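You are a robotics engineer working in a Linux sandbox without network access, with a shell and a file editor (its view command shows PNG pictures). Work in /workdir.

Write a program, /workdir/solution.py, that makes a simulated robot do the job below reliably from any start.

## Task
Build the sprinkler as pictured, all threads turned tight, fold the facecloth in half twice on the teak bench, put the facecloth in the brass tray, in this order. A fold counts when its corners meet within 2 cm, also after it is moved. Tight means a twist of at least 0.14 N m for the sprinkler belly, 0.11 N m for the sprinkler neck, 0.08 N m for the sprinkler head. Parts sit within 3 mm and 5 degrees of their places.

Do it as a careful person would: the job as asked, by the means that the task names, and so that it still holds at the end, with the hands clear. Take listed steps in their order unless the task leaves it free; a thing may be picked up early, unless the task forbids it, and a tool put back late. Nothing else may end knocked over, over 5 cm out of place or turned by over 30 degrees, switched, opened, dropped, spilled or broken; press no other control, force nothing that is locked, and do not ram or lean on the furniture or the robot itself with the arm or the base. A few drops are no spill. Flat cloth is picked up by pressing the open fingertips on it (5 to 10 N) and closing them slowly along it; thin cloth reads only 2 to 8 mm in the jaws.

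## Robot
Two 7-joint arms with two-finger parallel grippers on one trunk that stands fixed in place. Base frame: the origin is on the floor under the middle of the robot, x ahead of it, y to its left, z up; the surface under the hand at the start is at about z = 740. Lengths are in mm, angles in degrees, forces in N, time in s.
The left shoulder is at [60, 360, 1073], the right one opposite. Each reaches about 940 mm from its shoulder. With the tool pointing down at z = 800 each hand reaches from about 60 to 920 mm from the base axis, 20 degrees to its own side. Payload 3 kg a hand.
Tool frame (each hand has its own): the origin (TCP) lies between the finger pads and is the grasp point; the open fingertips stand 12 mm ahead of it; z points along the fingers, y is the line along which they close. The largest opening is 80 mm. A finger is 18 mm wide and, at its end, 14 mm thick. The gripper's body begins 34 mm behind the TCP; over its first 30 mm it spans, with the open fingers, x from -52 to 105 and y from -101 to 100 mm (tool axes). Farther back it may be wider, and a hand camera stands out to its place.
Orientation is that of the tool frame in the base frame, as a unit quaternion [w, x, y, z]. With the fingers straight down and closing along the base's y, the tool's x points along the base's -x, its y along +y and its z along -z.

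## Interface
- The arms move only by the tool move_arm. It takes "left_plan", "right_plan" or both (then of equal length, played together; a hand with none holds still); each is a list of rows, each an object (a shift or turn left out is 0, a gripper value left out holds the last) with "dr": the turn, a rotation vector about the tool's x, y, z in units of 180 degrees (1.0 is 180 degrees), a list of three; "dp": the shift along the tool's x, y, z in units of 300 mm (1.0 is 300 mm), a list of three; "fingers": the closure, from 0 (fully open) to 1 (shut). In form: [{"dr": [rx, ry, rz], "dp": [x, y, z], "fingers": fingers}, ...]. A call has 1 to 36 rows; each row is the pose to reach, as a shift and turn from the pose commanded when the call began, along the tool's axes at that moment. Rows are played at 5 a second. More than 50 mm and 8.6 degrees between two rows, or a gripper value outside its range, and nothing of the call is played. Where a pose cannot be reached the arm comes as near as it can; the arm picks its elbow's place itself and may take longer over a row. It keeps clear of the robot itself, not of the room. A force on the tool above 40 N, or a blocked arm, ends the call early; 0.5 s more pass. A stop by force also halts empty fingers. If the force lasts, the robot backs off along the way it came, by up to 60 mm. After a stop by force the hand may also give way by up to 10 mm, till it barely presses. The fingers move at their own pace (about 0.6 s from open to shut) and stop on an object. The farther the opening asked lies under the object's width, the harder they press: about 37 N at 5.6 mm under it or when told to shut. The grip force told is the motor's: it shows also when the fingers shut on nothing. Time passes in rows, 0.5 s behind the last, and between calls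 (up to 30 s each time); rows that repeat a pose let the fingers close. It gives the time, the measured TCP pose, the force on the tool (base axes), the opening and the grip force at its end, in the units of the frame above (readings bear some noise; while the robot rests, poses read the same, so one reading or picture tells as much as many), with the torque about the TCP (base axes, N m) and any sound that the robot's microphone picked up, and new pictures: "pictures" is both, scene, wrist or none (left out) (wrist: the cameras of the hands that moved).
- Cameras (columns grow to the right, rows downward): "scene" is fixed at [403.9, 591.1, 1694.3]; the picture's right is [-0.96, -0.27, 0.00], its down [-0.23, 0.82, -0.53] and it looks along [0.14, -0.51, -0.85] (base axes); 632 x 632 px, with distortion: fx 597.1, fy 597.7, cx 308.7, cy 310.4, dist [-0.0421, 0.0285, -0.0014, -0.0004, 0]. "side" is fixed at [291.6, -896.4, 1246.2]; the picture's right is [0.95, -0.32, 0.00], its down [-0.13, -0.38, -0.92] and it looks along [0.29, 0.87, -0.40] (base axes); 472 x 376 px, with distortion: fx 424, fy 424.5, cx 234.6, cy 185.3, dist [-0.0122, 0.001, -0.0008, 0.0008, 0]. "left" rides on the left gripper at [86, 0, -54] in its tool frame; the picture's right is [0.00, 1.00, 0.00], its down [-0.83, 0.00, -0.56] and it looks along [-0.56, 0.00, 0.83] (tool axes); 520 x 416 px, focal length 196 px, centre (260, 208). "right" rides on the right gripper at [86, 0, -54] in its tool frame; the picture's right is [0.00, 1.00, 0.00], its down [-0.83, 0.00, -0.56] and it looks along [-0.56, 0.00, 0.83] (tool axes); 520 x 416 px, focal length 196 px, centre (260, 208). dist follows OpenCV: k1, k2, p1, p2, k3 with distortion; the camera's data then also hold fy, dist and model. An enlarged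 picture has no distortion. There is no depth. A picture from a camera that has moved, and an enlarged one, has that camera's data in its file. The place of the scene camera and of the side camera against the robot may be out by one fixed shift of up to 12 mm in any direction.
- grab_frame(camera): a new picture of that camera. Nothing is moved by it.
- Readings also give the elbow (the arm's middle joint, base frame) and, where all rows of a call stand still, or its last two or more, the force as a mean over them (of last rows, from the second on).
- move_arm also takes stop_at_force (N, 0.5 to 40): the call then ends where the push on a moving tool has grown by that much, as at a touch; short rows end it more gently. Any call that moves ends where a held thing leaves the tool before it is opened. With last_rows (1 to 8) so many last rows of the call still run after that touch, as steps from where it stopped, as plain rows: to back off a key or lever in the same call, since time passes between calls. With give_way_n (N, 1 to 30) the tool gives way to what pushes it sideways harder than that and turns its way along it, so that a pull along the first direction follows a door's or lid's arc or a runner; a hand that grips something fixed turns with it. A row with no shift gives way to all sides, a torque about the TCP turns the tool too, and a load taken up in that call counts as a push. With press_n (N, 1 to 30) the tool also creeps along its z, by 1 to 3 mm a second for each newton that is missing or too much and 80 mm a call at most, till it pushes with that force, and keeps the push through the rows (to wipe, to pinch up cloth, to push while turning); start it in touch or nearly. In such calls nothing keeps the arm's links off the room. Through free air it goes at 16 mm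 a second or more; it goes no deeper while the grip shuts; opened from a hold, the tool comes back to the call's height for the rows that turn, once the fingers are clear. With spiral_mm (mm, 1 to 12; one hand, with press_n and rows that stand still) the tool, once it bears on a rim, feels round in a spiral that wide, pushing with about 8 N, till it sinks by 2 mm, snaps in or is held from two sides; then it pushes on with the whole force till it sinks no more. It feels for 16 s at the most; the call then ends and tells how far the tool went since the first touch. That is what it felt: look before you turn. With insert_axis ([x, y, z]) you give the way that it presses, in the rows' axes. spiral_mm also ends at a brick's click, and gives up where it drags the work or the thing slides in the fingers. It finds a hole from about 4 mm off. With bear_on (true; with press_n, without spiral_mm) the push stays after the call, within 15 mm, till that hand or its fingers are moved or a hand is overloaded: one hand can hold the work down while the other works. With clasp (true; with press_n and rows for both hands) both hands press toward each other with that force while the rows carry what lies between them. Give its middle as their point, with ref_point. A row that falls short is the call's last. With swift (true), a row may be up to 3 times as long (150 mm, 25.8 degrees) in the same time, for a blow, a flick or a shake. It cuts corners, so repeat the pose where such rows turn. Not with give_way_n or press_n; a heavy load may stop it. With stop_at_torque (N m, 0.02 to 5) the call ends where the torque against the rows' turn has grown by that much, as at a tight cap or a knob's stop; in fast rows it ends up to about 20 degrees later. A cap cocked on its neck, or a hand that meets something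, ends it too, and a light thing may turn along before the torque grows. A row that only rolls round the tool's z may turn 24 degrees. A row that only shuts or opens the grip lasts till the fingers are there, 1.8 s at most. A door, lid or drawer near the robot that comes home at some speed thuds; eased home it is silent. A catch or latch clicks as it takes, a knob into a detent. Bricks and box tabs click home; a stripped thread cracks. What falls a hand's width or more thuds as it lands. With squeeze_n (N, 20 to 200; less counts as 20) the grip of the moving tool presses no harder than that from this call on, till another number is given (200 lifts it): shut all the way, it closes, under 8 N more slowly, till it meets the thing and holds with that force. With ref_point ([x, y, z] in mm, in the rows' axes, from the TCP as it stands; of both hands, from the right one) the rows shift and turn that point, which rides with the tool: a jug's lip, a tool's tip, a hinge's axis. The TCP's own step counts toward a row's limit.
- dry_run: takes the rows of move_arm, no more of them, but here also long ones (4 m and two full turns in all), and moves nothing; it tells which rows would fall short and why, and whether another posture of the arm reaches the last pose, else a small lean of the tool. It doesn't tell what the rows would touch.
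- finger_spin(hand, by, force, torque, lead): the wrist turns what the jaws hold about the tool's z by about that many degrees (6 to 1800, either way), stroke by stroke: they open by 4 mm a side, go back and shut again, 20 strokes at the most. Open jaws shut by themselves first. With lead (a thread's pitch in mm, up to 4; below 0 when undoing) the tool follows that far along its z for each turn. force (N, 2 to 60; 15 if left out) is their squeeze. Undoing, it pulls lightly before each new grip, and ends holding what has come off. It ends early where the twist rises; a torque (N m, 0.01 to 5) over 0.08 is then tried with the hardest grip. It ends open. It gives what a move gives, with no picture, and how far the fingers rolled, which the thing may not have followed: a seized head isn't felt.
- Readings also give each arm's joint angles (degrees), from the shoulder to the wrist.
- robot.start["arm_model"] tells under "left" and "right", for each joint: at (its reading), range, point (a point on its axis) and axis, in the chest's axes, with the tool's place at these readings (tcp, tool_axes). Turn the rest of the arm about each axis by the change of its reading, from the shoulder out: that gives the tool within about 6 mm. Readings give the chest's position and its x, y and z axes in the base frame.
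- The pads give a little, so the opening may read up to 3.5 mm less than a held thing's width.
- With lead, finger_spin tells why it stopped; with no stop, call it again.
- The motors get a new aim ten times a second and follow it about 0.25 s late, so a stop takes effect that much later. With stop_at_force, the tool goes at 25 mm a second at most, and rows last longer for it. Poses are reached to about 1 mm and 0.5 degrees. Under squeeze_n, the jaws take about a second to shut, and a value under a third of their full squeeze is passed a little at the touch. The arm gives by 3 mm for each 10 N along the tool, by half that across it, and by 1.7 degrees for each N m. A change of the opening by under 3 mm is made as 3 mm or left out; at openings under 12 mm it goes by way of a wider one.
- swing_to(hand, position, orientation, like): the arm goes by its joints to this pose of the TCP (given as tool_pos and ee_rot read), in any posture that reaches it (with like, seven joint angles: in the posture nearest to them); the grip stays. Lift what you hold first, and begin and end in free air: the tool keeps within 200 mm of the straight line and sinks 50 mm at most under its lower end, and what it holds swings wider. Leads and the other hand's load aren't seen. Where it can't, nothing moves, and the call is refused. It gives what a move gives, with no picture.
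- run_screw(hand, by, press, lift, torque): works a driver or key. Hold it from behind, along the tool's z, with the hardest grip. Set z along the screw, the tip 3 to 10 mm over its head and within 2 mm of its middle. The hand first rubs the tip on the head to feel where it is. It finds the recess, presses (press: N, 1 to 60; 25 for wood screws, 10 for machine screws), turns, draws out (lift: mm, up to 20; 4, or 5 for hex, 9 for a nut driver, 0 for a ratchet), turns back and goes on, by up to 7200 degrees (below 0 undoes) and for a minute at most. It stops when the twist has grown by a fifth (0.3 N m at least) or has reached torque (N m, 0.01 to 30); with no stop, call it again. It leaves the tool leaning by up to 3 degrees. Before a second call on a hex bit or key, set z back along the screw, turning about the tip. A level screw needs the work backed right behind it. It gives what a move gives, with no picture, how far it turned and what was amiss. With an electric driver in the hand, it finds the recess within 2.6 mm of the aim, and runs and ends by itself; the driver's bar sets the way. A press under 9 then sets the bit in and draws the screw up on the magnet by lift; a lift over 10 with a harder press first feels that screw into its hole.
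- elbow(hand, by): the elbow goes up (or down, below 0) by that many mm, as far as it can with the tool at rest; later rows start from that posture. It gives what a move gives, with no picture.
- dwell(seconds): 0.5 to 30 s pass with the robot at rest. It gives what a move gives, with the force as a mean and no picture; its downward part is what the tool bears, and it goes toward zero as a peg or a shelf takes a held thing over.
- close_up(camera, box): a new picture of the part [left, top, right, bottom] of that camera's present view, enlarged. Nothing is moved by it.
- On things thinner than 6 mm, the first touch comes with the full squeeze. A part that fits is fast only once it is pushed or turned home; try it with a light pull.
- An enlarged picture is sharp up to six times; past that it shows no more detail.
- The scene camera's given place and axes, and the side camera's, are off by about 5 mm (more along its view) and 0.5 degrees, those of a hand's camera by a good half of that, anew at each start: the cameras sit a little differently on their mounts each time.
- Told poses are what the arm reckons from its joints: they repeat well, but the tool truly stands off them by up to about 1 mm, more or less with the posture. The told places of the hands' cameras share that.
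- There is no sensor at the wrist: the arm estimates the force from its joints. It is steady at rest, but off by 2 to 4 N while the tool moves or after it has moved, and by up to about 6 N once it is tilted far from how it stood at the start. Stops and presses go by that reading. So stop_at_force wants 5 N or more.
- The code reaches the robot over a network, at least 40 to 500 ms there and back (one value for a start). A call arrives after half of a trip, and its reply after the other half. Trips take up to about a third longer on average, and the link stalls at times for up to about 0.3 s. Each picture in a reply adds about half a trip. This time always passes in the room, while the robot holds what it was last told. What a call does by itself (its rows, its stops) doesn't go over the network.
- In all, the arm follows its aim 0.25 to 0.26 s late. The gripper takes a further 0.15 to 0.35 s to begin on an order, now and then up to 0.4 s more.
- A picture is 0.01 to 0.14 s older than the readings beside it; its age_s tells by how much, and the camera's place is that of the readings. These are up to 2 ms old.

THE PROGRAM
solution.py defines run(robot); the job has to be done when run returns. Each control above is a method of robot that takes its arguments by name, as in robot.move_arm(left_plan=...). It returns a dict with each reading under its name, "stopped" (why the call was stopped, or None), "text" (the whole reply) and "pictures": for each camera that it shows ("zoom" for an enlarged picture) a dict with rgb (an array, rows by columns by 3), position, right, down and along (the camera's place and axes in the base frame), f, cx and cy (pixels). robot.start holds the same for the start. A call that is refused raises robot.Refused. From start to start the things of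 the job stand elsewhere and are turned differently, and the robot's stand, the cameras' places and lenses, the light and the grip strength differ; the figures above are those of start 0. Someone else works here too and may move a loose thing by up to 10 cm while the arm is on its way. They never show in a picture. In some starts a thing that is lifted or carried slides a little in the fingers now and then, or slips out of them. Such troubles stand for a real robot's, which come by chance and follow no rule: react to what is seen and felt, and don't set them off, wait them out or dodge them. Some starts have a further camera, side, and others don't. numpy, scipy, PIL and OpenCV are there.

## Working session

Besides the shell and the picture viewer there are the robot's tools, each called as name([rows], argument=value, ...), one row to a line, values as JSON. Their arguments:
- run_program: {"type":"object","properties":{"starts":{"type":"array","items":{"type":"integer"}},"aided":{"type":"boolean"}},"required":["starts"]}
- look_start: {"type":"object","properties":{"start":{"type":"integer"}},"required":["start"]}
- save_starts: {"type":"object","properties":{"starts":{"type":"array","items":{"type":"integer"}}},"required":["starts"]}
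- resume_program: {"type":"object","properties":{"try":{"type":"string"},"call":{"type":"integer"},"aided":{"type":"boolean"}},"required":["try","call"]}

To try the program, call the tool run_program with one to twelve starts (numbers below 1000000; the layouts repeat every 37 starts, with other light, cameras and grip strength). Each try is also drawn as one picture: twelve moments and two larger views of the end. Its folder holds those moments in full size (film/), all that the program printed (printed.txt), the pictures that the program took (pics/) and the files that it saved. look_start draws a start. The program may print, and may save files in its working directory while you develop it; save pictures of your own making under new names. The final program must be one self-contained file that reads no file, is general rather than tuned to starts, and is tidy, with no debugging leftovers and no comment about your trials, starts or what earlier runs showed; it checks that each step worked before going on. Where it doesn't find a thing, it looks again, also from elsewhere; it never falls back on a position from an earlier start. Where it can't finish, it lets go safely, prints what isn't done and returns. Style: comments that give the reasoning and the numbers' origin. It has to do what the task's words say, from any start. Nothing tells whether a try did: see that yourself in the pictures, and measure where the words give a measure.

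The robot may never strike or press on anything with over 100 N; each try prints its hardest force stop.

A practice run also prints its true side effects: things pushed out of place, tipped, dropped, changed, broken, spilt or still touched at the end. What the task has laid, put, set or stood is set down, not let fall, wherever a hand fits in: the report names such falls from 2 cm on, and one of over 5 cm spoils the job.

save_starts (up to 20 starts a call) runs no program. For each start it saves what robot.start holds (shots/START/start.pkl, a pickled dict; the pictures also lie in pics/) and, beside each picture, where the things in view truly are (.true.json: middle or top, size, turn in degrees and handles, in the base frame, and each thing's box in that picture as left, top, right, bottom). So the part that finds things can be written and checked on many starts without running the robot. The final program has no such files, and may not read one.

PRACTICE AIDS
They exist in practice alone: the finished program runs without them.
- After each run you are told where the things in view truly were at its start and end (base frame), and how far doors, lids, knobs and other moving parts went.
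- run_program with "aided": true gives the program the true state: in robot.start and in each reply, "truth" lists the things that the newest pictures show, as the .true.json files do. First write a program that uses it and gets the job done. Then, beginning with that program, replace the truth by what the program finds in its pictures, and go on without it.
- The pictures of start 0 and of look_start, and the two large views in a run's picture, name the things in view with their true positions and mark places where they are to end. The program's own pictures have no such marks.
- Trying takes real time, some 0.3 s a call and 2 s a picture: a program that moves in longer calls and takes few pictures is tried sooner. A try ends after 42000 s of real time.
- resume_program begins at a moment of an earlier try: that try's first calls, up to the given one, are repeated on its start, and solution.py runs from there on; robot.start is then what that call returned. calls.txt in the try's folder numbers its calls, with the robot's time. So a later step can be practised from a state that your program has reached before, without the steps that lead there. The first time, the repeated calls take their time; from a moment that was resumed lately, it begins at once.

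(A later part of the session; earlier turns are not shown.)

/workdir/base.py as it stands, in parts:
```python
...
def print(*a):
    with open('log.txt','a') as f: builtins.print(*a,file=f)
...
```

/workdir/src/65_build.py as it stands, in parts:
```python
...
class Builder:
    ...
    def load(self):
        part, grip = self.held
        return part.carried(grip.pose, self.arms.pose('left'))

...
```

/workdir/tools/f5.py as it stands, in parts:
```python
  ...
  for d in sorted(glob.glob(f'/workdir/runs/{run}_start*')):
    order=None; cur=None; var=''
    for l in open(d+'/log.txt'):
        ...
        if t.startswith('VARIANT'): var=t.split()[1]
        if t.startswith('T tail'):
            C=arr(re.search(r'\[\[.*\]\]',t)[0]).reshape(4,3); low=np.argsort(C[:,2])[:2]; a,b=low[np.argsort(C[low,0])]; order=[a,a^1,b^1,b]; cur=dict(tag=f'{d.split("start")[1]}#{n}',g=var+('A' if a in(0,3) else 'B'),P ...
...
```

run_program(starts=[18,24,25,31,4,9,12,34,39,42,48,60], aided=true)

```text
start 18: the program ran to its end; ended at 1552 s after 843 calls; force stops 10, the hardest at 68 N; side effects: none; picture: runs/060_start18/film.png
truly, at the start (base frame, mm): sprinkler foot middle [482.0, 190.0, 769.0], turned 123.0 degrees; sieve thimble middle [424.0, 267.0, 762.0], turned 114.0 degrees; sprinkler belly middle [524.0, 314.0, 776.0], turned 144.0 degrees; sprinkler neck middle [598.0, 228.0, 761.0], turned -4.0 degrees; sprinkler head middle [387.0, 161.0, 763.0], turned -87.0 degrees; facecloth middle [585.0, -332.0, 761.0], its own corners [[581.0, -220.0, 763.0], [666.0, -256.0, 743.0], [646.0, -297.0, 749.0], [469.0, -328.0, 746.0]], 27% lying open; teak bench top [683.0, 128.0, 740.0], turned -90.0 degrees; towel tray top [477.0, -13.0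, 744.0], turned -87.0 degrees; sprinkler board middle [488.0, 257.0, 745.0], turned -90.0 degrees; sprinkler leaflet middle [790.0, 68.0, 873.0], turned -89.0 degrees; brass tray middle [477.0, -13.0, 749.0], turned -87.0 degrees
truly, at the end (base frame, mm): sprinkler foot middle [489.0, 184.0, 769.0], turned 50.0 degrees; sieve thimble middle [489.0, 184.0, 850.0], turned -69.0 degrees; petal collar middle [489.0, 184.0, 910.0], turned 30.0 degrees; sprinkler belly middle [489.0, 184.0, 816.0], turned -98.0 degrees; sprinkler neck middle [489.0, 184.0, 896.0], turned -90.0 degrees; sprinkler head middle [489.0, 184.0, 955.0], turned 70.0 degrees; facecloth middle [478.0, -18.0, 758.0], its own corners [[375.0, 22.0, 747.0], [382.0, 29.0, 747.0], [377.0, 34.0, 764.0], [372.0, 29.0, 752.0]], 26% lying open; teak bench top [683.0, 128.0, 740.0], turned -90.0 degrees; towel tray top [477.0, -13.0, 744.0], turned -87.0 degrees; brass tray middle [477.0, -13.0, 749.0], turned -87.0 degrees; sprinkler board middle [488.0, 257.0, 745.0], turned -90.0 degrees; sprinkler leaflet middle [790.0, 68.0, 873.0], turned -89.0 degrees
Facecloth: the scoop missed a layer.
Facecloth: stopped in row 6 (right hand): the held thing left the tool; the commanded pose is now the measured one.
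Done.

start 24: the program ran to its end; ended at 1812 s after 926 calls; force stops 1, the hardest at 40 N; side effects: none; picture: runs/060_start24/film.png
truly, at the start (base frame, mm): sprinkler foot middle [603.0, 161.0, 769.0], turned -86.0 degrees; sieve thimble middle [473.0, 315.0, 762.0], turned 81.0 degrees; petal collar middle [520.0, 194.0, 755.0], turned -91.0 degrees; sprinkler belly middle [699.0, 233.0, 776.0], turned 47.0 degrees; sprinkler neck middle [575.0, 251.0, 761.0], turned 111.0 degrees; sprinkler head middle [452.0, 208.0, 763.0], turned 163.0 degrees; facecloth middle [718.0, -418.0, 760.0], its own corners [[652.0, -339.0, 772.0], [733.0, -302.0, 743.0], [764.0, -351.0, 743.0], [622.0, -501.0, 749.0]], 29% lying open; teak bench top [783.0, 78.0, 740.0], turned -90.0 degrees; towel tray top [585.0, -97.0, 744.0], turned -110.0 degrees; sprinkler board middle [579.0, 222.0, 745.0], turned -86.0 degrees; sprinkler leaflet middle [929.0, 87.0, 873.0], turned -89.0 degrees; brass tray middle [585.0, -97.0, 749.0], turned -110.0 degrees
truly, at the end (base frame, mm): sprinkler foot middle [606.0, 159.0, 769.0], turned -157.0 degrees; sieve thimble middle [606.0, 159.0, 850.0], turned 107.0 degrees; petal collar middle [606.0, 159.0, 910.0], turned -40.0 degrees; sprinkler belly middle [606.0, 159.0, 816.0], turned -147.0 degrees; sprinkler neck middle [606.0, 159.0, 896.0], turned -93.0 degrees; sprinkler head middle [606.0, 159.0, 955.0], turned -12.0 degrees; facecloth middle [580.0, -97.0, 758.0], its own corners [[509.0, -13.0, 766.0], [499.0, -19.0, 755.0], [498.0, -25.0, 751.0], [503.0, -18.0, 747.0]], 27% lying open; teak bench top [783.0, 78.0, 740.0], turned -90.0 degrees; towel tray top [585.0, -97.0, 744.0], turned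 -110.0 degrees; brass tray middle [585.0, -97.0, 749.0], turned -110.0 degrees; sprinkler board middle [579.0, 222.0, 745.0], turned -86.0 degrees
Facecloth: a pose was out of reach.
Facecloth: its halves fell the wrong way round
Done.

start 25: the program ran to its end; ended at 1715 s after 946 calls; force stops 4, the hardest at 62 N; side effects: none; picture: runs/060_start25/film.png
truly, at the start (base frame, mm): sprinkler foot middle [484.0, 198.0, 769.0], turned -126.0 degrees; sieve thimble middle [329.0, 326.0, 762.0], turned -64.0 degrees; petal collar middle [319.0, 159.0, 755.0], turned 60.0 degrees; sprinkler belly middle [508.0, 325.0, 786.0], turned -86.0 degrees; sprinkler neck middle [432.0, 328.0, 761.0], turned -98.0 degrees; sprinkler head middle [343.0, 236.0, 763.0], turned -142.0 degrees; facecloth middle [603.0, -352.0, 760.0], its own corners [[580.0, -253.0, 772.0], [670.0, -261.0, 743.0], [661.0, -296.0, 749.0], [484.0, -370.0, 751.0]], 28% lying open; teak bench top [633.0, 128.0, 740.0], turned -90.0 degrees; towel tray top [448.0, -40.0, 744.0], turned -74.0 degrees; sprinkler leaflet middle [780.0, 196.0, 873.0], turned -76.0 degrees; sprinkler board middle [412.0, 263.0, 745.0], turned -86.0 degrees; brass tray middle [448.0, -40.0, 749.0], turned -74.0 degrees
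truly, at the end (base frame, mm): sprinkler foot middle [488.0, 191.0, 769.0], turned 103.0 degrees; sieve thimble middle [488.0, 191.0, 850.0], turned -151.0 degrees; petal collar middle [488.0, 191.0, 910.0], turned -178.0 degrees; sprinkler belly middle [488.0, 191.0, 816.0], turned 133.0 degrees; sprinkler neck middle [488.0, 191.0, 896.0], turned 131.0 degrees; sprinkler head middle [488.0, 191.0, 955.0], turned 149.0 degrees; facecloth middle [441.0, -44.0, 757.0], its own corners [[333.0, -14.0, 762.0], [340.0, -17.0, 784.0], [332.0, -13.0, 747.0], [342.0, -10.0, 753.0]], 26% lying open; teak bench top [633.0, 128.0, 740.0], turned -90.0 degrees; towel tray top [448.0, -40.0, 744.0], turned -74.0 degrees; brass tray middle [448.0, -40.0, 749.0], turned -74.0 degrees; sprinkler leaflet middle [780.0, 196.0, 873.0], turned -76.0 degrees; sprinkler board middle [413.0, 263.0, 745.0], turned -86.0 degrees
Sprinkler: the head is not properly in the hand.
Sprinkler: the head did not go in.
Facecloth: its halves fell the wrong way round
Done.

start 31: the program ran to its end; ended at 1598 s after 817 calls; force stops 1, the hardest at 48 N; side effects: none; picture: runs/060_start31/film.png
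truly, at the start (base frame, mm): sprinkler foot middle [493.0, 297.0, 769.0], turned 72.0 degrees; sieve thimble middle [463.0, 401.0, 762.0], turned -18.0 degrees; petal collar middle [380.0, 209.0, 755.0], turned 128.0 degrees; sprinkler belly middle [614.0, 334.0, 776.0], turned -25.0 degrees; sprinkler neck middle [527.0, 372.0, 804.0], turned -89.0 degrees; sprinkler head middle [388.0, 386.0, 763.0], turned -163.0 degrees; facecloth middle [652.0, -316.0, 760.0], its own corners [[578.0, -232.0, 768.0], [665.0, -201.0, 743.0], [690.0, -255.0, 746.0], [556.0, -398.0, 750.0]], 29% lying open; teak bench top [733.0, 178.0, 740.0], turned -90.0 degrees; towel tray top [550.0, 25.0, 744.0], turned -74.0 degrees; sprinkler board middle [523.0, 304.0, 745.0], turned -89.0 degrees; brass tray middle [550.0, 25.0, 749.0], turned -74.0 degrees; sprinkler leaflet middle [848.0, 244.0, 873.0], turned -93.0 degrees
truly, at the end (base frame, mm): sprinkler foot middle [496.0, 292.0, 769.0], turned -46.0 degrees; sieve thimble middle [496.0, 292.0, 850.0], turned 84.0 degrees; petal collar middle [496.0, 292.0, 910.0], turned -32.0 degrees; sprinkler belly middle [496.0, 292.0, 816.0], turned -151.0 degrees; sprinkler neck middle [496.0, 292.0, 896.0], turned -12.0 degrees; sprinkler head middle [496.0, 292.0, 955.0], turned 103.0 degrees; facecloth middle [539.0, 20.0, 755.0], its own corners [[436.0, 52.0, 770.0], [420.0, 45.0, 757.0], [426.0, 46.0, 751.0], [435.0, 50.0, 747.0]], 27% lying open; teak bench top [733.0, 178.0, 740.0], turned -90.0 degrees; towel tray top [550.0, 25.0, 744.0], turned -74.0 degrees; brass tray middle [550.0, 25.0, 749.0], turned -74.0 degrees; sprinkler board middle [523.0, 304.0, 745.0], turned -89.0 degrees; sprinkler leaflet middle [848.0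, 244.0, 873.0], turned -93.0 degrees
Sprinkler: the head is not properly in the hand.
Facecloth: its halves fell the wrong way round
Done.

start 4: the program ran to its end; ended at 1757 s after 836 calls; force stops 4, the hardest at 61 N; side effects: none; picture: runs/060_start4/film.png
truly, at the start (base frame, mm): sprinkler foot middle [492.0, 117.0, 769.0], turned -73.0 degrees; sieve thimble middle [352.0, 147.0, 752.0], turned -178.0 degrees; petal collar middle [316.0, 86.0, 745.0], turned -83.0 degrees; sprinkler belly middle [499.0, 199.0, 776.0], turned -107.0 degrees; sprinkler neck middle [566.0, 136.0, 761.0], turned 146.0 degrees; sprinkler head middle [383.0, 317.0, 755.0], turned 179.0 degrees; facecloth middle [583.0, -523.0, 760.0], its own corners [[561.0, -424.0, 773.0], [649.0, -425.0, 743.0], [645.0, -484.0, 747.0], [464.0, -555.0, 746.0]], 29% lying open; teak bench top [683.0, 28.0, 740.0], turned -90.0 degrees; towel tray top [462.0, -83.0, 744.0], turned -91.0 degrees; sprinkler board middle [509.0, 153.0, 745.0], turned -89.0 degrees; brass tray middle [462.0, -83.0, 749.0], turned -91.0 degrees; sprinkler leaflet middle [817.0, 83.0, 873.0], turned -84.0 degrees
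truly, at the end (base frame, mm): sprinkler foot middle [495.0, 109.0, 769.0], turned -138.0 degrees; sieve thimble middle [495.0, 110.0, 850.0], turned -123.0 degrees; petal collar middle [496.0, 109.0, 910.0], turned 23.0 degrees; sprinkler belly middle [495.0, 109.0, 816.0], turned -101.0 degrees; sprinkler neck middle [495.0, 109.0, 896.0], turned -53.0 degrees; sprinkler head middle [495.0, 109.0, 955.0], turned 160.0 degrees; facecloth middle [493.0, -495.0, 753.0], its own corners [[540.0, -525.0, 743.0], [666.0, -652.0, 747.0], [511.0, -318.0, 743.0], [286.0, -390.0, 758.0]], 47% lying open; teak bench top [683.0, 28.0, 740.0], turned -90.0 degrees; towel tray top [462.0, -83.0, 744.0], turned -91.0 degrees; sprinkler board middle [510.0, 152.0, 745.0], turned -89.0 degrees; sprinkler leaflet middle [817.0, 83.0, 873.0], turned -84.0 degrees
Facecloth: a pose was out of reach
Facecloth: no third corner was seen
Facecloth: no third corner was seen
Done.

start 9: the program ran to its end; ended at 1761 s after 910 calls; force stops 0; side effects: none; picture: runs/060_start9/film.png
truly, at the start (base frame, mm): sprinkler foot middle [577.0, 184.0, 769.0], turned -15.0 degrees; sieve thimble middle [527.0, 280.0, 762.0], turned -18.0 degrees; petal collar middle [434.0, 223.0, 752.0], turned 155.0 degrees; sprinkler belly middle [697.0, 212.0, 776.0], turned -81.0 degrees; sprinkler neck middle [696.0, 153.0, 761.0], turned -38.0 degrees; sprinkler head middle [427.0, 300.0, 753.0], turned -108.0 degrees; facecloth middle [730.0, -378.0, 760.0], its own corners [[729.0, -265.0, 765.0], [814.0, -305.0, 743.0], [790.0, -355.0, 748.0], [614.0, -367.0, 748.0]], 28% lying open; teak bench top [783.0, 78.0, 740.0], turned -90.0 degrees; towel tray top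 [619.0, -31.0, 744.0], turned -90.0 degrees; sprinkler board middle [588.0, 207.0, 745.0], turned -90.0 degrees; brass tray middle [619.0, -31.0, 749.0], turned -90.0 degrees; sprinkler leaflet middle [941.0, 63.0, 873.0], turned -105.0 degrees
truly, at the end (base frame, mm): sprinkler foot middle [580.0, 180.0, 769.0], turned -156.0 degrees; sieve thimble middle [580.0, 180.0, 850.0], turned 56.0 degrees; petal collar middle [580.0, 180.0, 910.0], turned 117.0 degrees; sprinkler belly middle [580.0, 180.0, 816.0], turned 145.0 degrees; sprinkler neck middle [580.0, 180.0, 896.0], turned -91.0 degrees; sprinkler head middle [580.0, 180.0, 955.0], turned 65.0 degrees; facecloth middle [604.0, -317.0, 747.0], its own corners [[441.0, -194.0, 743.0], [438.0, -189.0, 747.0], [798.0, -315.0, 762.0], [814.0, -334.0, 743.0]], 51% lying open; teak bench top [783.0, 78.0, 740.0], turned -90.0 degrees; towel tray top [619.0, -31.0, 744.0], turned -90.0 degrees; sprinkler board middle [588.0, 207.0, 745.0], turned -90.0 degrees; brass tray middle [619.0, -31.0, 749.0], turned -90.0 degrees
Sprinkler: stopped in row 2 (left hand): the held thing left the tool; the commanded pose is now the measured one.
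Sprinkler: the collar has moved.
Facecloth: it did not hang by a corner
Facecloth: its halves fell the wrong way round
Facecloth: its upper layer lay askew
Done.

start 12: the program ran to its end; ended at 2891 s after 1230 calls; force stops 9, the hardest at 65 N; side effects: none; picture: runs/060_start12/film.png
truly, at the start (base frame, mm): sprinkler foot middle [460.0, 154.0, 769.0], turned 162.0 degrees; sieve thimble middle [349.0, 272.0, 762.0], turned -113.0 degrees; petal collar middle [545.0, 327.0, 750.0], turned 149.0 degrees; sprinkler belly middle [597.0, 175.0, 776.0], turned 95.0 degrees; sprinkler neck middle [449.0, 240.0, 761.0], turned -167.0 degrees; sprinkler head middle [343.0, 118.0, 763.0], turned 119.0 degrees; facecloth middle [591.0, -431.0, 761.0], its own corners [[513.0, -338.0, 764.0], [612.0, -318.0, 743.0], [612.0, -373.0, 750.0], [495.0, -483.0, 743.0]], 28% lying open; teak bench top [683.0, 78.0, 740.0], turned -90.0 degrees; towel tray top [496.0, -64.0, 744.0], turned -81.0 degrees; sprinkler board middle [488.0, 207.0, 745.0], turned -90.0 degrees; brass tray middle [496.0, -64.0, 749.0], turned -81.0 degrees; sprinkler leaflet middle [827.0, 47.0, 873.0], turned -98.0 degrees
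truly, at the end (base frame, mm): sprinkler foot middle [472.0, 150.0, 769.0], turned 170.0 degrees; sieve thimble middle [471.0, 150.0, 850.0], turned 131.0 degrees; petal collar middle [471.0, 151.0, 910.0], turned -149.0 degrees; sprinkler belly middle [472.0, 150.0, 816.0], turned -74.0 degrees; sprinkler neck middle [472.0, 150.0, 896.0], turned -42.0 degrees; sprinkler head middle [472.0, 150.0, 955.0], turned 1.0 degrees; facecloth middle [494.0, -63.0, 756.0], its own corners [[387.0, -26.0, 747.0], [381.0, -31.0, 749.0], [382.0, -31.0, 758.0], [391.0, -29.0, 766.0]], 26% lying open; teak bench top [683.0, 78.0, 740.0], turned -90.0 degrees; towel tray top [496.0, -64.0, 744.0], turned -81.0 degrees; brass tray middle [496.0, -64.0, 749.0], turned -81.0 degrees; sprinkler board middle [488.0, 207.0, 745.0], turned -90.0 degrees; sprinkler leaflet middle [827.0, 47.0, 873.0], turned -98.0 degrees
Sprinkler: the head is not properly in the hand.
Facecloth: it did not hang by a corner.
Facecloth: it hung in a tangle.
Facecloth: it hung in a tangle.
Facecloth: its halves fell the wrong way round.
Facecloth: the scoop missed a layer.
Facecloth: its halves fell the wrong way round.
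Facecloth: its edge did not come to lie straight.
Done.

start 34: the program ran to its end; ended at 1508 s after 785 calls; force stops 10, the hardest at 76 N; side effects: none; picture: runs/060_start34/film.png
truly, at the start (base frame, mm): sprinkler foot middle [470.0, 163.0, 769.0], turned -2.0 degrees; sieve thimble middle [416.0, 244.0, 762.0], turned -71.0 degrees; petal collar middle [442.0, 318.0, 754.0], turned 23.0 degrees; sprinkler belly middle [590.0, 237.0, 776.0], turned 0.0 degrees; sprinkler neck middle [493.0, 244.0, 761.0], turned -150.0 degrees; sprinkler head middle [575.0, 334.0, 752.0], turned -1.0 degrees; facecloth middle [683.0, -428.0, 761.0], its own corners [[614.0, -324.0, 756.0], [735.0, -326.0, 743.0], [727.0, -366.0, 748.0], [571.0, -472.0, 752.0]], 27% lying open; teak bench top [683.0, 78.0, 740.0], turned -90.0 degrees; towel tray top [500.0, -78.0, 744.0], turned -110.0 degrees; sprinkler leaflet middle [797.0, 102.0, 873.0], turned -90.0 degrees; sprinkler board middle [496.0, 206.0, 745.0], turned -89.0 degrees; brass tray middle [500.0, -78.0, 749.0], turned -110.0 degrees
truly, at the end (base frame, mm): sprinkler foot middle [471.0, 165.0, 769.0], turned -109.0 degrees; sieve thimble middle [471.0, 165.0, 850.0], turned 20.0 degrees; petal collar middle [471.0, 166.0, 910.0], turned -104.0 degrees; sprinkler belly middle [471.0, 165.0, 816.0], turned 171.0 degrees; sprinkler neck middle [471.0, 165.0, 896.0], turned 132.0 degrees; sprinkler head middle [471.0, 165.0, 955.0], turned 127.0 degrees; facecloth middle [497.0, -80.0, 758.0], its own corners [[420.0, -4.0, 747.0], [412.0, -3.0, 750.0], [415.0, 4.0, 755.0], [423.0, 3.0, 764.0]], 26% lying open; teak bench top [683.0, 78.0, 740.0], turned -90.0 degrees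; towel tray top [500.0, -78.0, 744.0], turned -110.0 degrees; brass tray middle [500.0, -78.0, 749.0], turned -110.0 degrees; sprinkler board middle [497.0, 206.0, 745.0], turned -89.0 degrees; sprinkler leaflet middle [797.0, 102.0, 873.0], turned -90.0 degrees
Done.

start 39: the program ran to its end; ended at 1887 s after 914 calls; force stops 0; side effects: none; picture: runs/060_start39/film.png
truly, at the start (base frame, mm): sprinkler foot middle [518.0, 261.0, 769.0], turned 10.0 degrees; sieve thimble middle [394.0, 394.0, 762.0], turned 51.0 degrees; petal collar middle [397.0, 349.0, 755.0], turned -93.0 degrees; sprinkler belly middle [638.0, 362.0, 786.0], turned -90.0 degrees; sprinkler neck middle [660.0, 236.0, 761.0], turned -8.0 degrees; sprinkler head middle [472.0, 376.0, 763.0], turned -154.0 degrees; facecloth middle [686.0, -295.0, 759.0], its own corners [[633.0, -196.0, 760.0], [725.0, -187.0, 743.0], [728.0, -241.0, 753.0], [582.0, -333.0, 750.0]], 28% lying open; teak bench top [733.0, 178.0, 740.0], turned -90.0 degrees; towel tray top [535.0, 10.0, 744.0], turned -75.0 degrees; sprinkler board middle [538.0, 307.0, 745.0], turned -90.0 degrees; brass tray middle [535.0, 10.0, 749.0], turned -75.0 degrees; sprinkler leaflet middle [877.0, 190.0, 873.0], turned -76.0 degrees
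truly, at the end (base frame, mm): sprinkler foot middle [520.0, 257.0, 769.0], turned -139.0 degrees; sieve thimble middle [520.0, 257.0, 850.0], turned 4.0 degrees; petal collar middle [519.0, 258.0, 910.0], turned 139.0 degrees; sprinkler belly middle [520.0, 257.0, 816.0], turned 116.0 degrees; sprinkler neck middle [520.0, 257.0, 896.0], turned -141.0 degrees; sprinkler head middle [520.0, 257.0, 955.0], turned -41.0 degrees; facecloth middle [524.0, 8.0, 755.0], its own corners [[423.0, 46.0, 765.0], [408.0, 38.0, 754.0], [411.0, 36.0, 749.0], [420.0, 44.0, 747.0]], 27% lying open; teak bench top [733.0, 178.0, 740.0], turned -90.0 degrees; towel tray top [535.0, 10.0, 744.0], turned -75.0 degrees; brass tray middle [535.0, 10.0, 749.0], turned -75.0 degrees; sprinkler board middle [538.0, 307.0, 745.0], turned -90.0 degrees; sprinkler leaflet middle [877.0, 190.0, 873.0], turned -76.0 degrees
Facecloth: its edge did not come to lie straight.
Facecloth: it did not hang by a corner.
Facecloth: its halves fell the wrong way round
Done.

start 42: the program ran to its end; ended at 1648 s after 820 calls; force stops 2, the hardest at 68 N; side effects: none; picture: runs/060_start42/film.png
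truly, at the start (base frame, mm): sprinkler foot middle [505.0, 362.0, 769.0], turned -36.0 degrees; sieve thimble middle [390.0, 397.0, 762.0], turned -58.0 degrees; petal collar middle [365.0, 320.0, 755.0], turned 34.0 degrees; sprinkler belly middle [569.0, 269.0, 776.0], turned 14.0 degrees; sprinkler neck middle [384.0, 253.0, 761.0], turned 13.0 degrees; sprinkler head middle [302.0, 299.0, 763.0], turned -170.0 degrees; facecloth middle [597.0, -373.0, 760.0], its own corners [[558.0, -281.0, 775.0], [651.0, -269.0, 743.0], [641.0, -330.0, 765.0], [481.0, -411.0, 747.0]], 30% lying open; teak bench top [633.0, 178.0, 740.0], turned -90.0 degrees; towel tray top [452.0, 57.0, 744.0], turned -87.0 degrees; brass tray middle [452.0, 57.0, 749.0], turned -87.0 degrees; sprinkler board middle [438.0, 307.0, 745.0], turned -90.0 degrees; sprinkler leaflet middle [764.0, 133.0, 873.0], turned -81.0 degrees
truly, at the end (base frame, mm): sprinkler foot middle [510.0, 363.0, 769.0], turned -11.0 degrees; sieve thimble middle [510.0, 363.0, 850.0], turned -176.0 degrees; petal collar middle [510.0, 364.0, 910.0], turned 156.0 degrees; sprinkler belly middle [510.0, 363.0, 816.0], turned -30.0 degrees; sprinkler neck middle [510.0, 363.0, 896.0], turned 47.0 degrees; sprinkler head middle [510.0, 363.0, 955.0], turned -109.0 degrees; facecloth middle [443.0, 52.0, 758.0], its own corners [[350.0, 108.0, 767.0], [337.0, 99.0, 755.0], [346.0, 101.0, 752.0], [341.0, 104.0, 747.0]], 26% lying open; teak bench top [633.0, 178.0, 740.0], turned -90.0 degrees; towel tray top [452.0, 57.0, 744.0], turned -87.0 degrees; brass tray middle [452.0, 57.0, 749.0], turned -87.0 degrees; sprinkler board middle [439.0, 307.0, 745.0], turned -90.0 degrees; sprinkler leaflet middle [764.0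, 133.0, 873.0], turned -81.0 degrees
Facecloth: its halves fell the wrong way round
Done.

start 48: the program ran to its end; ended at 1900 s after 962 calls; force stops 3, the hardest at 48 N; side effects: none; picture: runs/060_start48/film.png
truly, at the start (base frame, mm): sprinkler foot middle [416.0, 247.0, 769.0], turned 89.0 degrees; sieve thimble middle [276.0, 377.0, 749.0], turned 77.0 degrees; petal collar middle [345.0, 300.0, 755.0], turned 78.0 degrees; sprinkler belly middle [560.0, 371.0, 776.0], turned 62.0 degrees; sprinkler neck middle [486.0, 349.0, 761.0], turned 48.0 degrees; sprinkler head middle [248.0, 256.0, 753.0], turned -29.0 degrees; facecloth middle [503.0, -326.0, 761.0], its own corners [[499.0, -218.0, 770.0], [587.0, -252.0, 743.0], [562.0, -296.0, 749.0], [380.0, -331.0, 747.0]], 26% lying open; teak bench top [633.0, 178.0, 740.0], turned -90.0 degrees; towel tray top [452.0, -3.0, 744.0], turned -86.0 degrees; sprinkler board middle [438.0, 307.0, 745.0], turned -90.0 degrees; brass tray middle [452.0, -3.0, 749.0], turned -86.0 degrees; sprinkler leaflet middle [791.0, 184.0, 873.0], turned -91.0 degrees
truly, at the end (base frame, mm): sprinkler foot middle [420.0, 246.0, 769.0], turned -95.0 degrees; sieve thimble middle [420.0, 246.0, 850.0], turned -10.0 degrees; petal collar middle [420.0, 246.0, 910.0], turned -34.0 degrees; sprinkler belly middle [420.0, 246.0, 816.0], turned 153.0 degrees; sprinkler neck middle [420.0, 246.0, 896.0], turned -109.0 degrees; sprinkler head middle [420.0, 246.0, 955.0], turned -5.0 degrees; facecloth middle [443.0, -10.0, 758.0], its own corners [[345.0, 42.0, 765.0], [353.0, 45.0, 784.0], [346.0, 51.0, 747.0], [357.0, 40.0, 755.0]], 26% lying open; teak bench top [633.0, 178.0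, 740.0], turned -90.0 degrees; towel tray top [452.0, -3.0, 744.0], turned -86.0 degrees; brass tray middle [452.0, -3.0, 749.0], turned -86.0 degrees; sprinkler leaflet middle [791.0, 184.0, 873.0], turned -91.0 degrees; sprinkler board middle [438.0, 307.0, 745.0], turned -90.0 degrees
Facecloth: a part of it had turned over.
Facecloth: it did not hang by a corner.
Facecloth: its halves fell the wrong way round.
Done.

start 60: the program ran to its end; ended at 1773 s after 935 calls; force stops 1, the hardest at 63 N; side effects: none; picture: runs/060_start60/film.png
truly, at the start (base frame, mm): sprinkler foot middle [429.0, 279.0, 769.0], turned 85.0 degrees; sieve thimble middle [283.0, 267.0, 749.0], turned -78.0 degrees; petal collar middle [375.0, 349.0, 755.0], turned -92.0 degrees; sprinkler belly middle [530.0, 311.0, 776.0], turned -92.0 degrees; sprinkler neck middle [408.0, 398.0, 761.0], turned -53.0 degrees; sprinkler head middle [310.0, 507.0, 753.0], turned -9.0 degrees; facecloth middle [564.0, -273.0, 761.0], its own corners [[520.0, -177.0, 775.0], [616.0, -169.0, 743.0], [592.0, -229.0, 766.0], [452.0, -315.0, 747.0]], 29% lying open; teak bench top [633.0, 228.0, 740.0], turned -90.0 degrees; towel tray top [411.0, 94.0, 744.0], turned -89.0 degrees; sprinkler leaflet middle [757.0, 225.0, 873.0], turned -90.0 degrees; sprinkler board middle [445.0, 356.0, 745.0], turned -89.0 degrees; brass tray middle [411.0, 94.0, 749.0], turned -89.0 degrees
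truly, at the end (base frame, mm): sprinkler foot middle [439.0, 279.0, 769.0], turned -151.0 degrees; sieve thimble middle [439.0, 279.0, 850.0], turned 38.0 degrees; petal collar middle [438.0, 279.0, 910.0], turned -146.0 degrees; sprinkler belly middle [439.0, 279.0, 816.0], turned -91.0 degrees; sprinkler neck middle [439.0, 279.0, 896.0], turned -28.0 degrees; sprinkler head middle [439.0, 279.0, 955.0], turned 178.0 degrees; facecloth middle [404.0, 90.0, 756.0], its own corners [[308.0, 155.0, 747.0], [320.0, 160.0, 747.0], [312.0, 147.0, 764.0], [307.0, 159.0, 757.0]], 27% lying open; teak bench top [633.0, 228.0, 740.0], turned -90.0 degrees; towel tray top [411.0, 94.0, 744.0], turned -89.0 degrees; brass tray middle [411.0, 94.0, 749.0], turned -89.0 degrees; sprinkler leaflet middle [757.0, 225.0, 873.0], turned -90.0 degrees; sprinkler board middle [445.0, 356.0, 745.0], turned -89.0 degrees
Facecloth: it did not hang by a corner.
Facecloth: it did not hang by a corner.
Facecloth: it did not hang by a corner.
Facecloth: its halves fell the wrong way round.
Done.
```

```bash
cd /workdir; sed -i "s/        if t.startswith('T tail'):/        if t.startswith('VARIANT'): var=t.split()[1]\n        if t.startswith('T tail'):/; s/    order=None; cur=None/    order=None; cur=None; var=''/; s/g='A' if a in(0,3) else 'B'/g=var+('A' if a in(0,3) else 'B')/" tools/f5.py; python3 tools/f5.py 060
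```

```text
0A 12#1171 ( -4,  0)(-11, -1) |( -5, -4)(-13, -3)( -3, -3) 13 |( -7,  4)( -6,  4)(  4,  4) 11 8.3 15.2 DONE
0A 25#674  ( -5, -1)(-17,-13) |( -6, -4)( -9,-13)(  5,  2) 21 |(-12, 11)(-10,  3)(  2, 11) 16 6.9 14.9 DONE
0A 31#549  ( -2, -2)(-10, -2) |( -1, -3)(-10, -4)(  1, -7) 11 |(  5,-11)(  0, -7)(  7,-17) 18 11.9 14 DONE
0A 34#722  ( -2,  1)(-12, -3) |( -5, -4)(-12, -9)( -1, -7) 15 |( -7,  2)( -7, -6)(  1, -8) 13 8.7 14.1 DONE
0A 39#861  ( -3, -4)(-13, -4) |( -5, -5)(-16, -6)( -3, -4) 17 |(-11,  5)(-13,  3)(  3, -1) 16 6.8 13.3 DONE
0A 4#561   ( -5,  5)(-13,-10) |( -7,  1)(-16, -2)( -3, -0) 16 |( -9,  9)( -4, -5)(  4, -2) 17 7.2 14 DONE
0A 9#899   ( -4, -4)(-22,-12) its upper layer la
0B 12#899  ( -3, -2)(-13, -2) |( -4, -3)(-11, -3)( -1,  1) 11 9 35 the scoop missed a
0B 24#645  (  1,  3)(-12,  1) |( -1,  0)(-13,  1)(  0, -5) 14 |( -9, 10)(-10, 11)(  4,  2) 17 7.2 15.2 DONE
0B 42#549  (  0, -5)(-11,  0) |( -1, -6)(-10, -3)(  1, -2) 11 |( -2, 12)(  1, 10)(  7,  9) 12 8.2 15.2 DONE
8A 18#630  (  1,  7)(-14, -4) |(  1,  0)(-14, -6)( -4, -4) 16 7.8 36.7 the scoop missed a
8A 24#871  ( -1,  7)(-14, -1) |( -1,  2)(-10, -2)( -2, -5) 10 |( -2,  9)( -3,  3)(  4, -6) 16 8.4 15.6 DONE
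8A 31#764  ( -3, -5)(-14, -8) |( -3, -7)(-21, -8)( -6, -5) 22 |(-10,  2)(-16,  1)(  2, -1) 18 6.4 15.5 DONE
8A 34#565  (  1,  7)(-13,  6) |( -1, -2)(-17, -1)( -6,-10) 17 |( -4, 10)(-12,  5)(  1, -3) 15 8.4 13.8 DONE
8A 42#763  (  1,  7)(-12,  0) |( -1,  0)(-20,  2)( -7, -2) 20 |(  5,  3)( -4,  5)(  9, -3) 15 7.9 15.2 DONE
8A 48#653  ( 11,  3)(-18, 17) |(  7,  3)( -3,  8)(  3, -4) 13 7.9 a part of it had t
8B 18#782  (  0, -3)(-15, -4) |( -3, -1)( -9, -6)(  4, -8) 13 |( -7,  6)(-10, -1)( -4, -6) 12 8 18 DONE
8B 25#892  (  1, -6)(-13, -5) |(  0, -6)(-15, -9)( -7, -2) 17 |( 11,  0)(  1,  2)(  7,  6) 11 7.3 14.5 DONE
8B 39#650  (  0, -5)(-12,  1) |( -2, -6)(-16, -4)( -3, -6) 16 |(  3,  0)( -4, -2)(  1,  1)  7 7.2 14.1 DONE
8B 48#907  (  2, -2)(-11,  3) |(  0, -3)(-14, -4)( -3, -7) 15 |( 10, 11)( -1,  8)(  7,  6) 15 7.5 14.8 DONE
8B 60#880  ( -3, -1)(-15,-13) |( -5, -3)(-15, -4)( -7,  5) 16 |(-12,  5)(-13,  1)( -8, 13) 15 8.3 16.9 DONE
8B 9#692   (  1, -7)(-12, -2) |( -1, -6)(-14, -4)( -4, -2) 15 |( -1, -2)( -9,  2)(  1,  4) 10 8.2 13.5 DONE
```

```bash
cd /workdir && cat > tools/stops.py <<'E'
import pickle,glob,sys,re,numpy as np
for run in sys.argv[1:]:
  for d in sorted(glob.glob(f'/workdir/runs/{run}_start*')):
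    st,mv=pickle.load(open(d+'/moves.pkl','rb')); out=[]
    for n,name,kw,r in mv:
        m=re.search(r'row (\d+) \((\w+) hand\).*limit at (\d+)',r.get('stopped') or '')
        if m: h=m[2]; out.append('#%d %s r%s/%d %sN p%s z%.0f w%.0f'%(n,h[0],m[1],len(kw[h+'_plan']),m[3],kw.get('press_n'),r[h+'_tool_pos'][2]-740,r[h+'_grip_width']))
    print(d.split('start')[1],' | '.join(out))
E
python3 tools/stops.py 060; grep -vE "twist|stroke|found|layout|row 1\]" runs/060_start25/log.txt | awk '{n=substr($2,2)+0} n>=300&&n<=560' | cut -c1-170
```

```text
12 #932 r r2/23 44N p10 z21 w71 | #934 r r2/21 65N p10 z21 w63 | #936 r r2/19 40N p10 z21 w55 | #938 r r2/17 58N p10 z21 w49 | #940 r r2/15 65N p10 z22 w41 | #942 r r2/13 51N p10 z22 w35 | #1204 r r7/23 44N p10 z21 w53 | #1206 r r2/16 60N p10 z22 w44 | #1208 r r2/14 40N p10 z21 w39
18 #663 r r2/23 40N p10 z21 w69 | #665 r r2/21 40N p10 z21 w64 | #667 r r2/19 42N p10 z21 w59 | #669 r r2/18 42N p10 z21 w51 | #671 r r2/16 67N p10 z21 w44 | #673 r r2/14 68N p10 z21 w37 | #815 r r2/23 56N p10 z21 w69 | #817 r r2/21 40N p10 z21 w61 | #819 r r4/18 59N p10 z21 w37 | #821 r r2/11 48N p10 z21 w22
24 #904 r r12/23 40N p10 z21 w35
25 #707 r r5/23 40N p10 z21 w60 | #709 r r2/18 62N p10 z21 w51 | #711 r r2/16 40N p10 z21 w46 | #713 r r2/14 57N p10 z21 w36
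31 #582 r r2/23 48N p10 z21 w71
34 #598 r r2/23 40N p10 z21 w70 | #600 r r2/21 40N p10 z21 w64 | #602 r r2/19 40N p10 z21 w54 | #604 r r2/16 76N p10 z21 w46 | #606 r r2/14 61N p10 z21 w36 | #755 r r2/23 62N p10 z21 w69 | #757 r r2/20 40N p10 z21 w58 | #759 r r2/17 58N p10 z21 w48 | #761 r r2/15 50N p10 z21 w40 | #763 r r2/12 43N p10 z21 w30
39 
4 #594 r r2/23 61N p10 z22 w71 | #596 r r4/21 46N p10 z22 w55 | #598 r r3/17 43N p10 z21 w44 | #600 r r2/14 55N p10 z22 w37
42 #796 r r5/23 48N p10 z21 w59 | #798 r r2/18 68N p10 z21 w51
48 #163 l r1/1 48N p15 z107 w19 | #164 l r1/1 48N p15 z107 w19 | #940 r r10/23 40N p10 z21 w41
60 #913 r r2/22 63N p10 z21 w64
9 
 486 #302   check collar [-0.02 0.27 -0.07] 0.54
 493 #305   took collar 29 29 [-0.15 0.54 -0.03 0.36 0.24 -0.08]
 505 #310   stack foot[482 194 850] t0 az-73 err[-0.08 0.74 0.09]/0 200 [0.56 0.56]
 505 #311   in hand [-0.19 0.43 -0.55] 0.37 0.48
 512 #313   inserted collar [0 0] [0.37 0.21 0.16 -0.2 0.14 -0.18] [-0.2 -0.1 2.3]
 528 #325   stack foot[482 194 850] t0 az156 err[0.02 0.91 0.26]/0 200 [0.58 0.57 0.57]
 528 #325   inspect collar[482 194 911] t1 az-127 err[0.24 0.21 0.54]/0 0.5 [0.22 0.3 0.28]
 535 #327   unwound [16 -4 -15.5 119.6 -1.3 64.3 1.1] [590.5 359 1093.6 0 0.11 0.11]
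 550 #335   study head[343 236 763] t0 az61 err[0.4 0.66 0.27]/0 0.64
 550 #336   move [[[343.8 235.4 767.2 -28.6 7 0] 26.6 40.6] [499.1 441.5 757 -79.4 7 0]]
 565 #339   check head [-0.12 0.1 -0.28] 0.54
 573 #342   took head 0 26.6 [-0.72 -0.22 -0.04 0.03 -0.24 0.06]
 573 #342 PRINT Sprinkler: the head is not properly in the hand.
 631 #378   study head[398 265 763] t0 az-8 err[0.18 0.63 0.26]/0 0.64
 640 #383   check head [-0.23 -0.07 -0.24] 0.64
 647 #386   took head 24.1 26 [0.12 -0.52 0.54 -0.12 0.16 0]
 655 #391   stack foot[482 194 850] t0 az116 err[-0.07 0.89 0.16]/0 200 [0.55 0.53]
 655 #392   in hand [0.34 0.56 1.1] 1.4 0.32
 658 #395   inserted head [0 0] [0.17 0.02 7.9 -0.18 -0.11 0.34] [-0.5 0.7 1.9]
 659 #397   in hand [0.45 0.58 1.5] 1.5 0.32
 662 #400   inserted head [1.4 0] [0.67 0.02 7.9 0.39 -0.14 0.18] [-0.9 -0.3 2.5]
 663 #402   in hand [0.13 0.53 1.1] 1.3 0.34
 666 #405   inserted head [0.7 1.2] [0.57 -0.09 8 -0.18 -0.14 0.18] [-0.1 0.5 1.2]
 667 #407   in hand [0.11 0.49 0.94] 1.2 0.34
 670 #410   inserted head [-0.7 1.2] [0.47 -0.29 7.9 -0.18 -0.07 0.09] [-0.4 0 2.4]
 671 #412   in hand [0.24 0.53 1.4] 1.3 0.32
 673 #414   inserted head [-1.4 0] [-0.03 -0.78 6.5 -0.18 0.48 -0.07] [-0.4 -0.6 2.8]
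 674 #416   in hand [0.24 0.55 1.3] 0.69 0.32
 677 #419   inserted head [-0.7 -1.2] [-0.53 -0.17 3.3 0.23 -0.14 0.18] [0.1 -0.7 3.8]
 678 #421   in hand [0.27 0.68 1.1] 1.5 0.35
 682 #424   inserted head [0.7 -1.2] [-0.83 -0.47 3.5 -0.27 -0.07 0.09] [0.1 -0.5 1.7]
 682 #426   in hand [0.17 0.62 1.1] 1.3 0.35
 686 #429   inserted head [2.8 0] [1.1 -0.48 8 -0.27 -0.02 -0.16] [0.7 0.7 1.9]
 686 #431   in hand [0.3 0.63 1.1] 1.4 0.33
 690 #434   inserted head [2.4 1.4] [0.54 -0.78 8.3 -0.18 0 0] [-0.2 0.3 0.6]
 690 #436   in hand [0.27 0.62 1.2] 1.4 0.33
 693 #439   inserted head [1.4 2.4] [0.67 -0.71 8 -0.18 0 0] [-0.1 0.9 1.6]
 694 #441   in hand [0.29 0.58 1.1] 1.3 0.34
 696 #443   inserted head [0 2.8] [0.47 -0.08 8.1 0.23 -0.02 -0.16] [-0.5 -0.4 1.8]
 697 #445   in hand [0.26 0.62 1.1] 1.3 0.34
 700 #448   inserted head [-1.4 2.4] [0.87 -0.41 7.9 0.23 -0.02 -0.16] [0 0.4 2.3]
 701 #450   in hand [0.12 0.59 0.82] 1.2 0.34
 704 #452   inserted head [-2.4 1.4] [-0.01 0.72 7.9 -0.02 -0.11 0.34] [-0.1 -0.3 2.3]
 704 #454   in hand [0.23 0.62 1.3] 1.5 0.34
 707 #457   inserted head [-2.8 0] [0.07 -0.58 8.1 -0.02 -0.02 -0.16] [-0.8 1.2 1.7]
 708 #459   in hand [0.19 0.56 0.79] 1.2 0.34
 711 #462   inserted head [-2.4 -1.4] [1.3 0.12 8.1 -0.02 -0.02 -0.16] [0 0 1.4]
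 712 #464   in hand [0.05 0.61 1.3] 1.2 0.34
 715 #467   inserted head [-1.4 -2.4] [1.1 -0.06 8.2 -0.02 -0.21 0.28] [-0.7 1.3 1.1]
 716 #469   in hand [0.36 0.63 1.2] 1.7 0.34
 719 #472   inserted head [-0 -2.8] [0.37 0.02 8.3 -0.02 0.07 -0.09] [-0.8 -0.4 1.2]
 720 #474   in hand [0.1 0.61 0.77] 1.2 0.34
 723 #477   inserted head [1.4 -2.4] [0.27 0.04 8 -0.02 -0.02 -0.16] [-0.2 0.5 1.5]
 724 #479   in hand [-0.02 0.58 1.3] 1.1 0.33
 727 #482   inserted head [2.4 -1.4] [0.04 -0.38 8.1 -0.02 -0.21 0.28] [-0.8 -0.3 1.6]
 727 #484   in hand [0.19 0.61 1.4] 1.5 0.34
 727 #484 PRINT Sprinkler: the head did not go in.
 742 #488   set down [-0.3 -0.12 1.8 -0.03 0.04 -0.01] 24.1
 801 #524   study head[499 436 754] t0 az91 err[-0.14 0.08 0.66]/0 0.57
 806 #528   check head [0.01 0.09 -0.27] 0.61
 813 #531   took head 24.4 26 [0.44 0.11 -0.56 -0.06 -0.36 -0.03]
 823 #536   stack foot[486 192 850] t0 az-112 err[-0.6 0.31 0.22]/0 200 [0.56 0.54]
 823 #537   in hand [-0.06 0.41 0.38] 0.36 0.43
 827 #540   inserted head [0 0] [-0.5 -0.41 1.6 0.06 -0.21 0.28] [-1.6 -0.7 1.7]
```

```bash
cd /workdir && for d in runs/05[235]_start*; do echo $d; cut -c1-200 $d/log.txt | grep -v "row 1\]" | head -24; done; python3 - <<'E'
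import pickle
st,mv=pickle.load(open('/workdir/runs/060_start34/moves.pkl','rb'))
for n,name,kw,r in mv:
    if n in(604,): print(r['text'])
    if 595<=n<=608: print(n,r['time_s'],r['right_tool_pos'],r['right_contact_force'],r['right_ft_torque'],r['right_grip_width'],r['right_finger_force'])
E
```

```text
runs/052_start33
 298 #0 pad [394.4 -136.8 740] -19.9 15.6
 299 #3    T lifted [[59 -0 55] [53 10 90] [21 5 12] [63 4 51]] max 42 open 0.24 top 95
 301 #6    T lifted [[84 -3 100] [78 8 136] [20 4 11] [87 1 97]] max 67 open 0.23 top 141
 303 #9    T lifted [[114 -2 142] [107 8 177] [18 4 3] [117 2 138]] max 99 open 0.19 top 181
 305 #12    T lifted [[148 -2 185] [142 8 221] [47 -19 11] [150 2 182]] max 105 open 0.14 top 223
 306 #15    T lifted [[167 -3 226] [161 8 261] [145 -28 30] [171 2 222]] max 40 open 0.12 top 263
runs/053_start13
 379 #0 pad [377.6 -156.9 740] -18.4 14.3
 381 #3    T lifted [[58 7 57] [57 8 92] [61 7 44] [59 4 53]] max 4 open 0.22 top 97
 384 #6    T lifted [[82 5 103] [81 6 138] [85 5 91] [83 2 99]] max 4 open 0.19 top 143
 387 #9    T lifted [[114 6 141] [112 7 176] [117 6 129] [115 3 138]] max 5 open 0.15 top 180
 390 #12    T lifted [[147 5 187] [145 6 222] [150 5 175] [147 2 183]] max 5 open 0.1 top 224
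 392 #15    T lifted [[166 6 228] [165 7 263] [170 7 215] [168 3 224]] max 5 open 0.1 top 264
runs/055_start8
 252 #4 base True 21.4 47.7 [-5.8 -2.1 10.7] []
 259 #9    ! [stopped in row 5 (right hand): the force on the tool passed its limit at 63 N (the readings are from after the stop); the commanded pose is now the measured one]
 259 #9 nojaw False 21.2 66.3 [-0.1 -1.9 5.3] []
 265 #14 less1.5 True 20.4 48.4 [-3.3 -0.4 8.6] []
 272 #19 less3 True 21 47.4 [0.6 -1.8 10.2] []
 278 #24 press5 True 21.7 46.5 [0.6 -0.3 4.7] []
 284 #29    ! [stopped in row 2 (right hand): the force on the tool passed its limit at 40 N (the readings are from after the stop); the commanded pose is now the measured one]
 284 #29 norowpress False 21.3 56.1 [1.3 0.7 1.5] []
 291 #34 squeeze True 21.6 46.5 [-3.3 -1.1 12.9] []
 299 #39 squeeze2 True 22.1 45.9 [-1.6 1.4 6.8] []
 306 #44 base True 22.2 47.4 [-2.1 1.8 8.1] []
595 1097.7 [395.0, -243.6, 821.3] [0.0, -0.3, -1.5] [0.09, 0.0, -0.03] 79.5 0.0
596 1101.3 [397.3, -243.5, 762.3] [-0.2, 1.4, 1.4] [-0.06, 0.13, -0.02] 77.7 0.2
597 1102.6 [397.5, -243.6, 761.4] [-3.6, -1.9, 8.1] [0.06, 0.32, 0.13] 77.7 0.2
598 1103.7 [396.8, -243.7, 760.8] [-1.5, 1.9, 1.6] [-0.14, 0.06, -0.1] 70.5 0.1
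599 1104.9 [397.0, -243.6, 760.4] [-3.3, -0.3, 8.4] [-0.13, 0.41, -0.02] 70.2 0.1
600 1106.0 [398.8, -244.2, 760.9] [-3.1, -0.6, 0.6] [-0.01, -0.14, 0.03] 63.6 0.0
601 1107.2 [399.0, -244.2, 760.5] [-4.8, -3.2, 8.8] [0.07, 0.17, 0.08] 63.6 0.1
602 1108.3 [402.7, -245.7, 760.9] [-3.4, 1.2, -0.7] [-0.05, -0.32, -0.08] 54.3 0.0
603 1109.9 [402.4, -246.0, 760.0] [-4.8, -1.2, 9.1] [-0.11, 0.05, -0.01] 51.6 1.3
time_s: 1111.0
left_tool_pos: [449.9, 399.2, 1090.4]
left_ee_rot: [0.0, 0.748, 0.663, 0.0]
left_contact_force: [-1.3, -0.7, -0.8]
left_ft_torque: [0.08, -0.1, -0.1]
left_grip_width: 80.1
left_finger_force: 0.0
left_joint angles: [18.2, -30.6, -21.6, 144.0, -11.9, 65.3, -92.4]
left_elbow: [-21.0, 417.9, 1384.0]
right_tool_pos: [407.2, -247.2, 761.2]
right_ee_rot: [0.069, -0.585, 0.802, -0.098]
right_contact_force: [-1.5, 0.0, 1.4]
right_ft_torque: [0.07, -0.17, -0.09]
right_grip_width: 46.2
right_finger_force: 0.6
right_joint angles: [-63.0, 48.1, 63.6, 153.9, -109.5, 45.7, 22.4]
right_elbow: [244.0, -558.0, 1257.1]
right joints allow a turn about the tool's z of: [110.0, -240.0]
chest position: [-0.1, 0.2, 1072.9]
chest axes: [[1.0, 0.0, 0.0], [0.0, 1.0, 0.0], [0.0, 0.0, 1.0]]
head pan, tilt: [5.5, 53.3]
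stops so far: 4, the hardest at 76 N
stopped in row 2 (right hand): the force on the tool passed its limit at 76 N (the readings are from after the stop); the commanded pose is now the measured one
604 1111.0 [407.2, -247.2, 761.2] [-1.5, 0.0, 1.4] [0.07, -0.17, -0.09] 46.2 0.6
605 1112.7 [409.8, -248.3, 760.8] [6.0, -1.2, 10.4] [-0.03, 0.03, -0.03] 44.1 0.2
606 1113.8 [408.2, -247.1, 760.6] [0.1, 1.3, -0.2] [-0.1, -0.02, 0.09] 36.3 0.9
607 1115.4 [408.6, -247.4, 760.1] [-0.8, -1.5, 7.8] [0.12, 0.08, 0.21] 33.6 1.6
608 1118.4 [422.7, -250.8, 764.7] [-3.3, 1.8, 9.0] [0.03, -0.02, -0.07] 13.8 35.3
```

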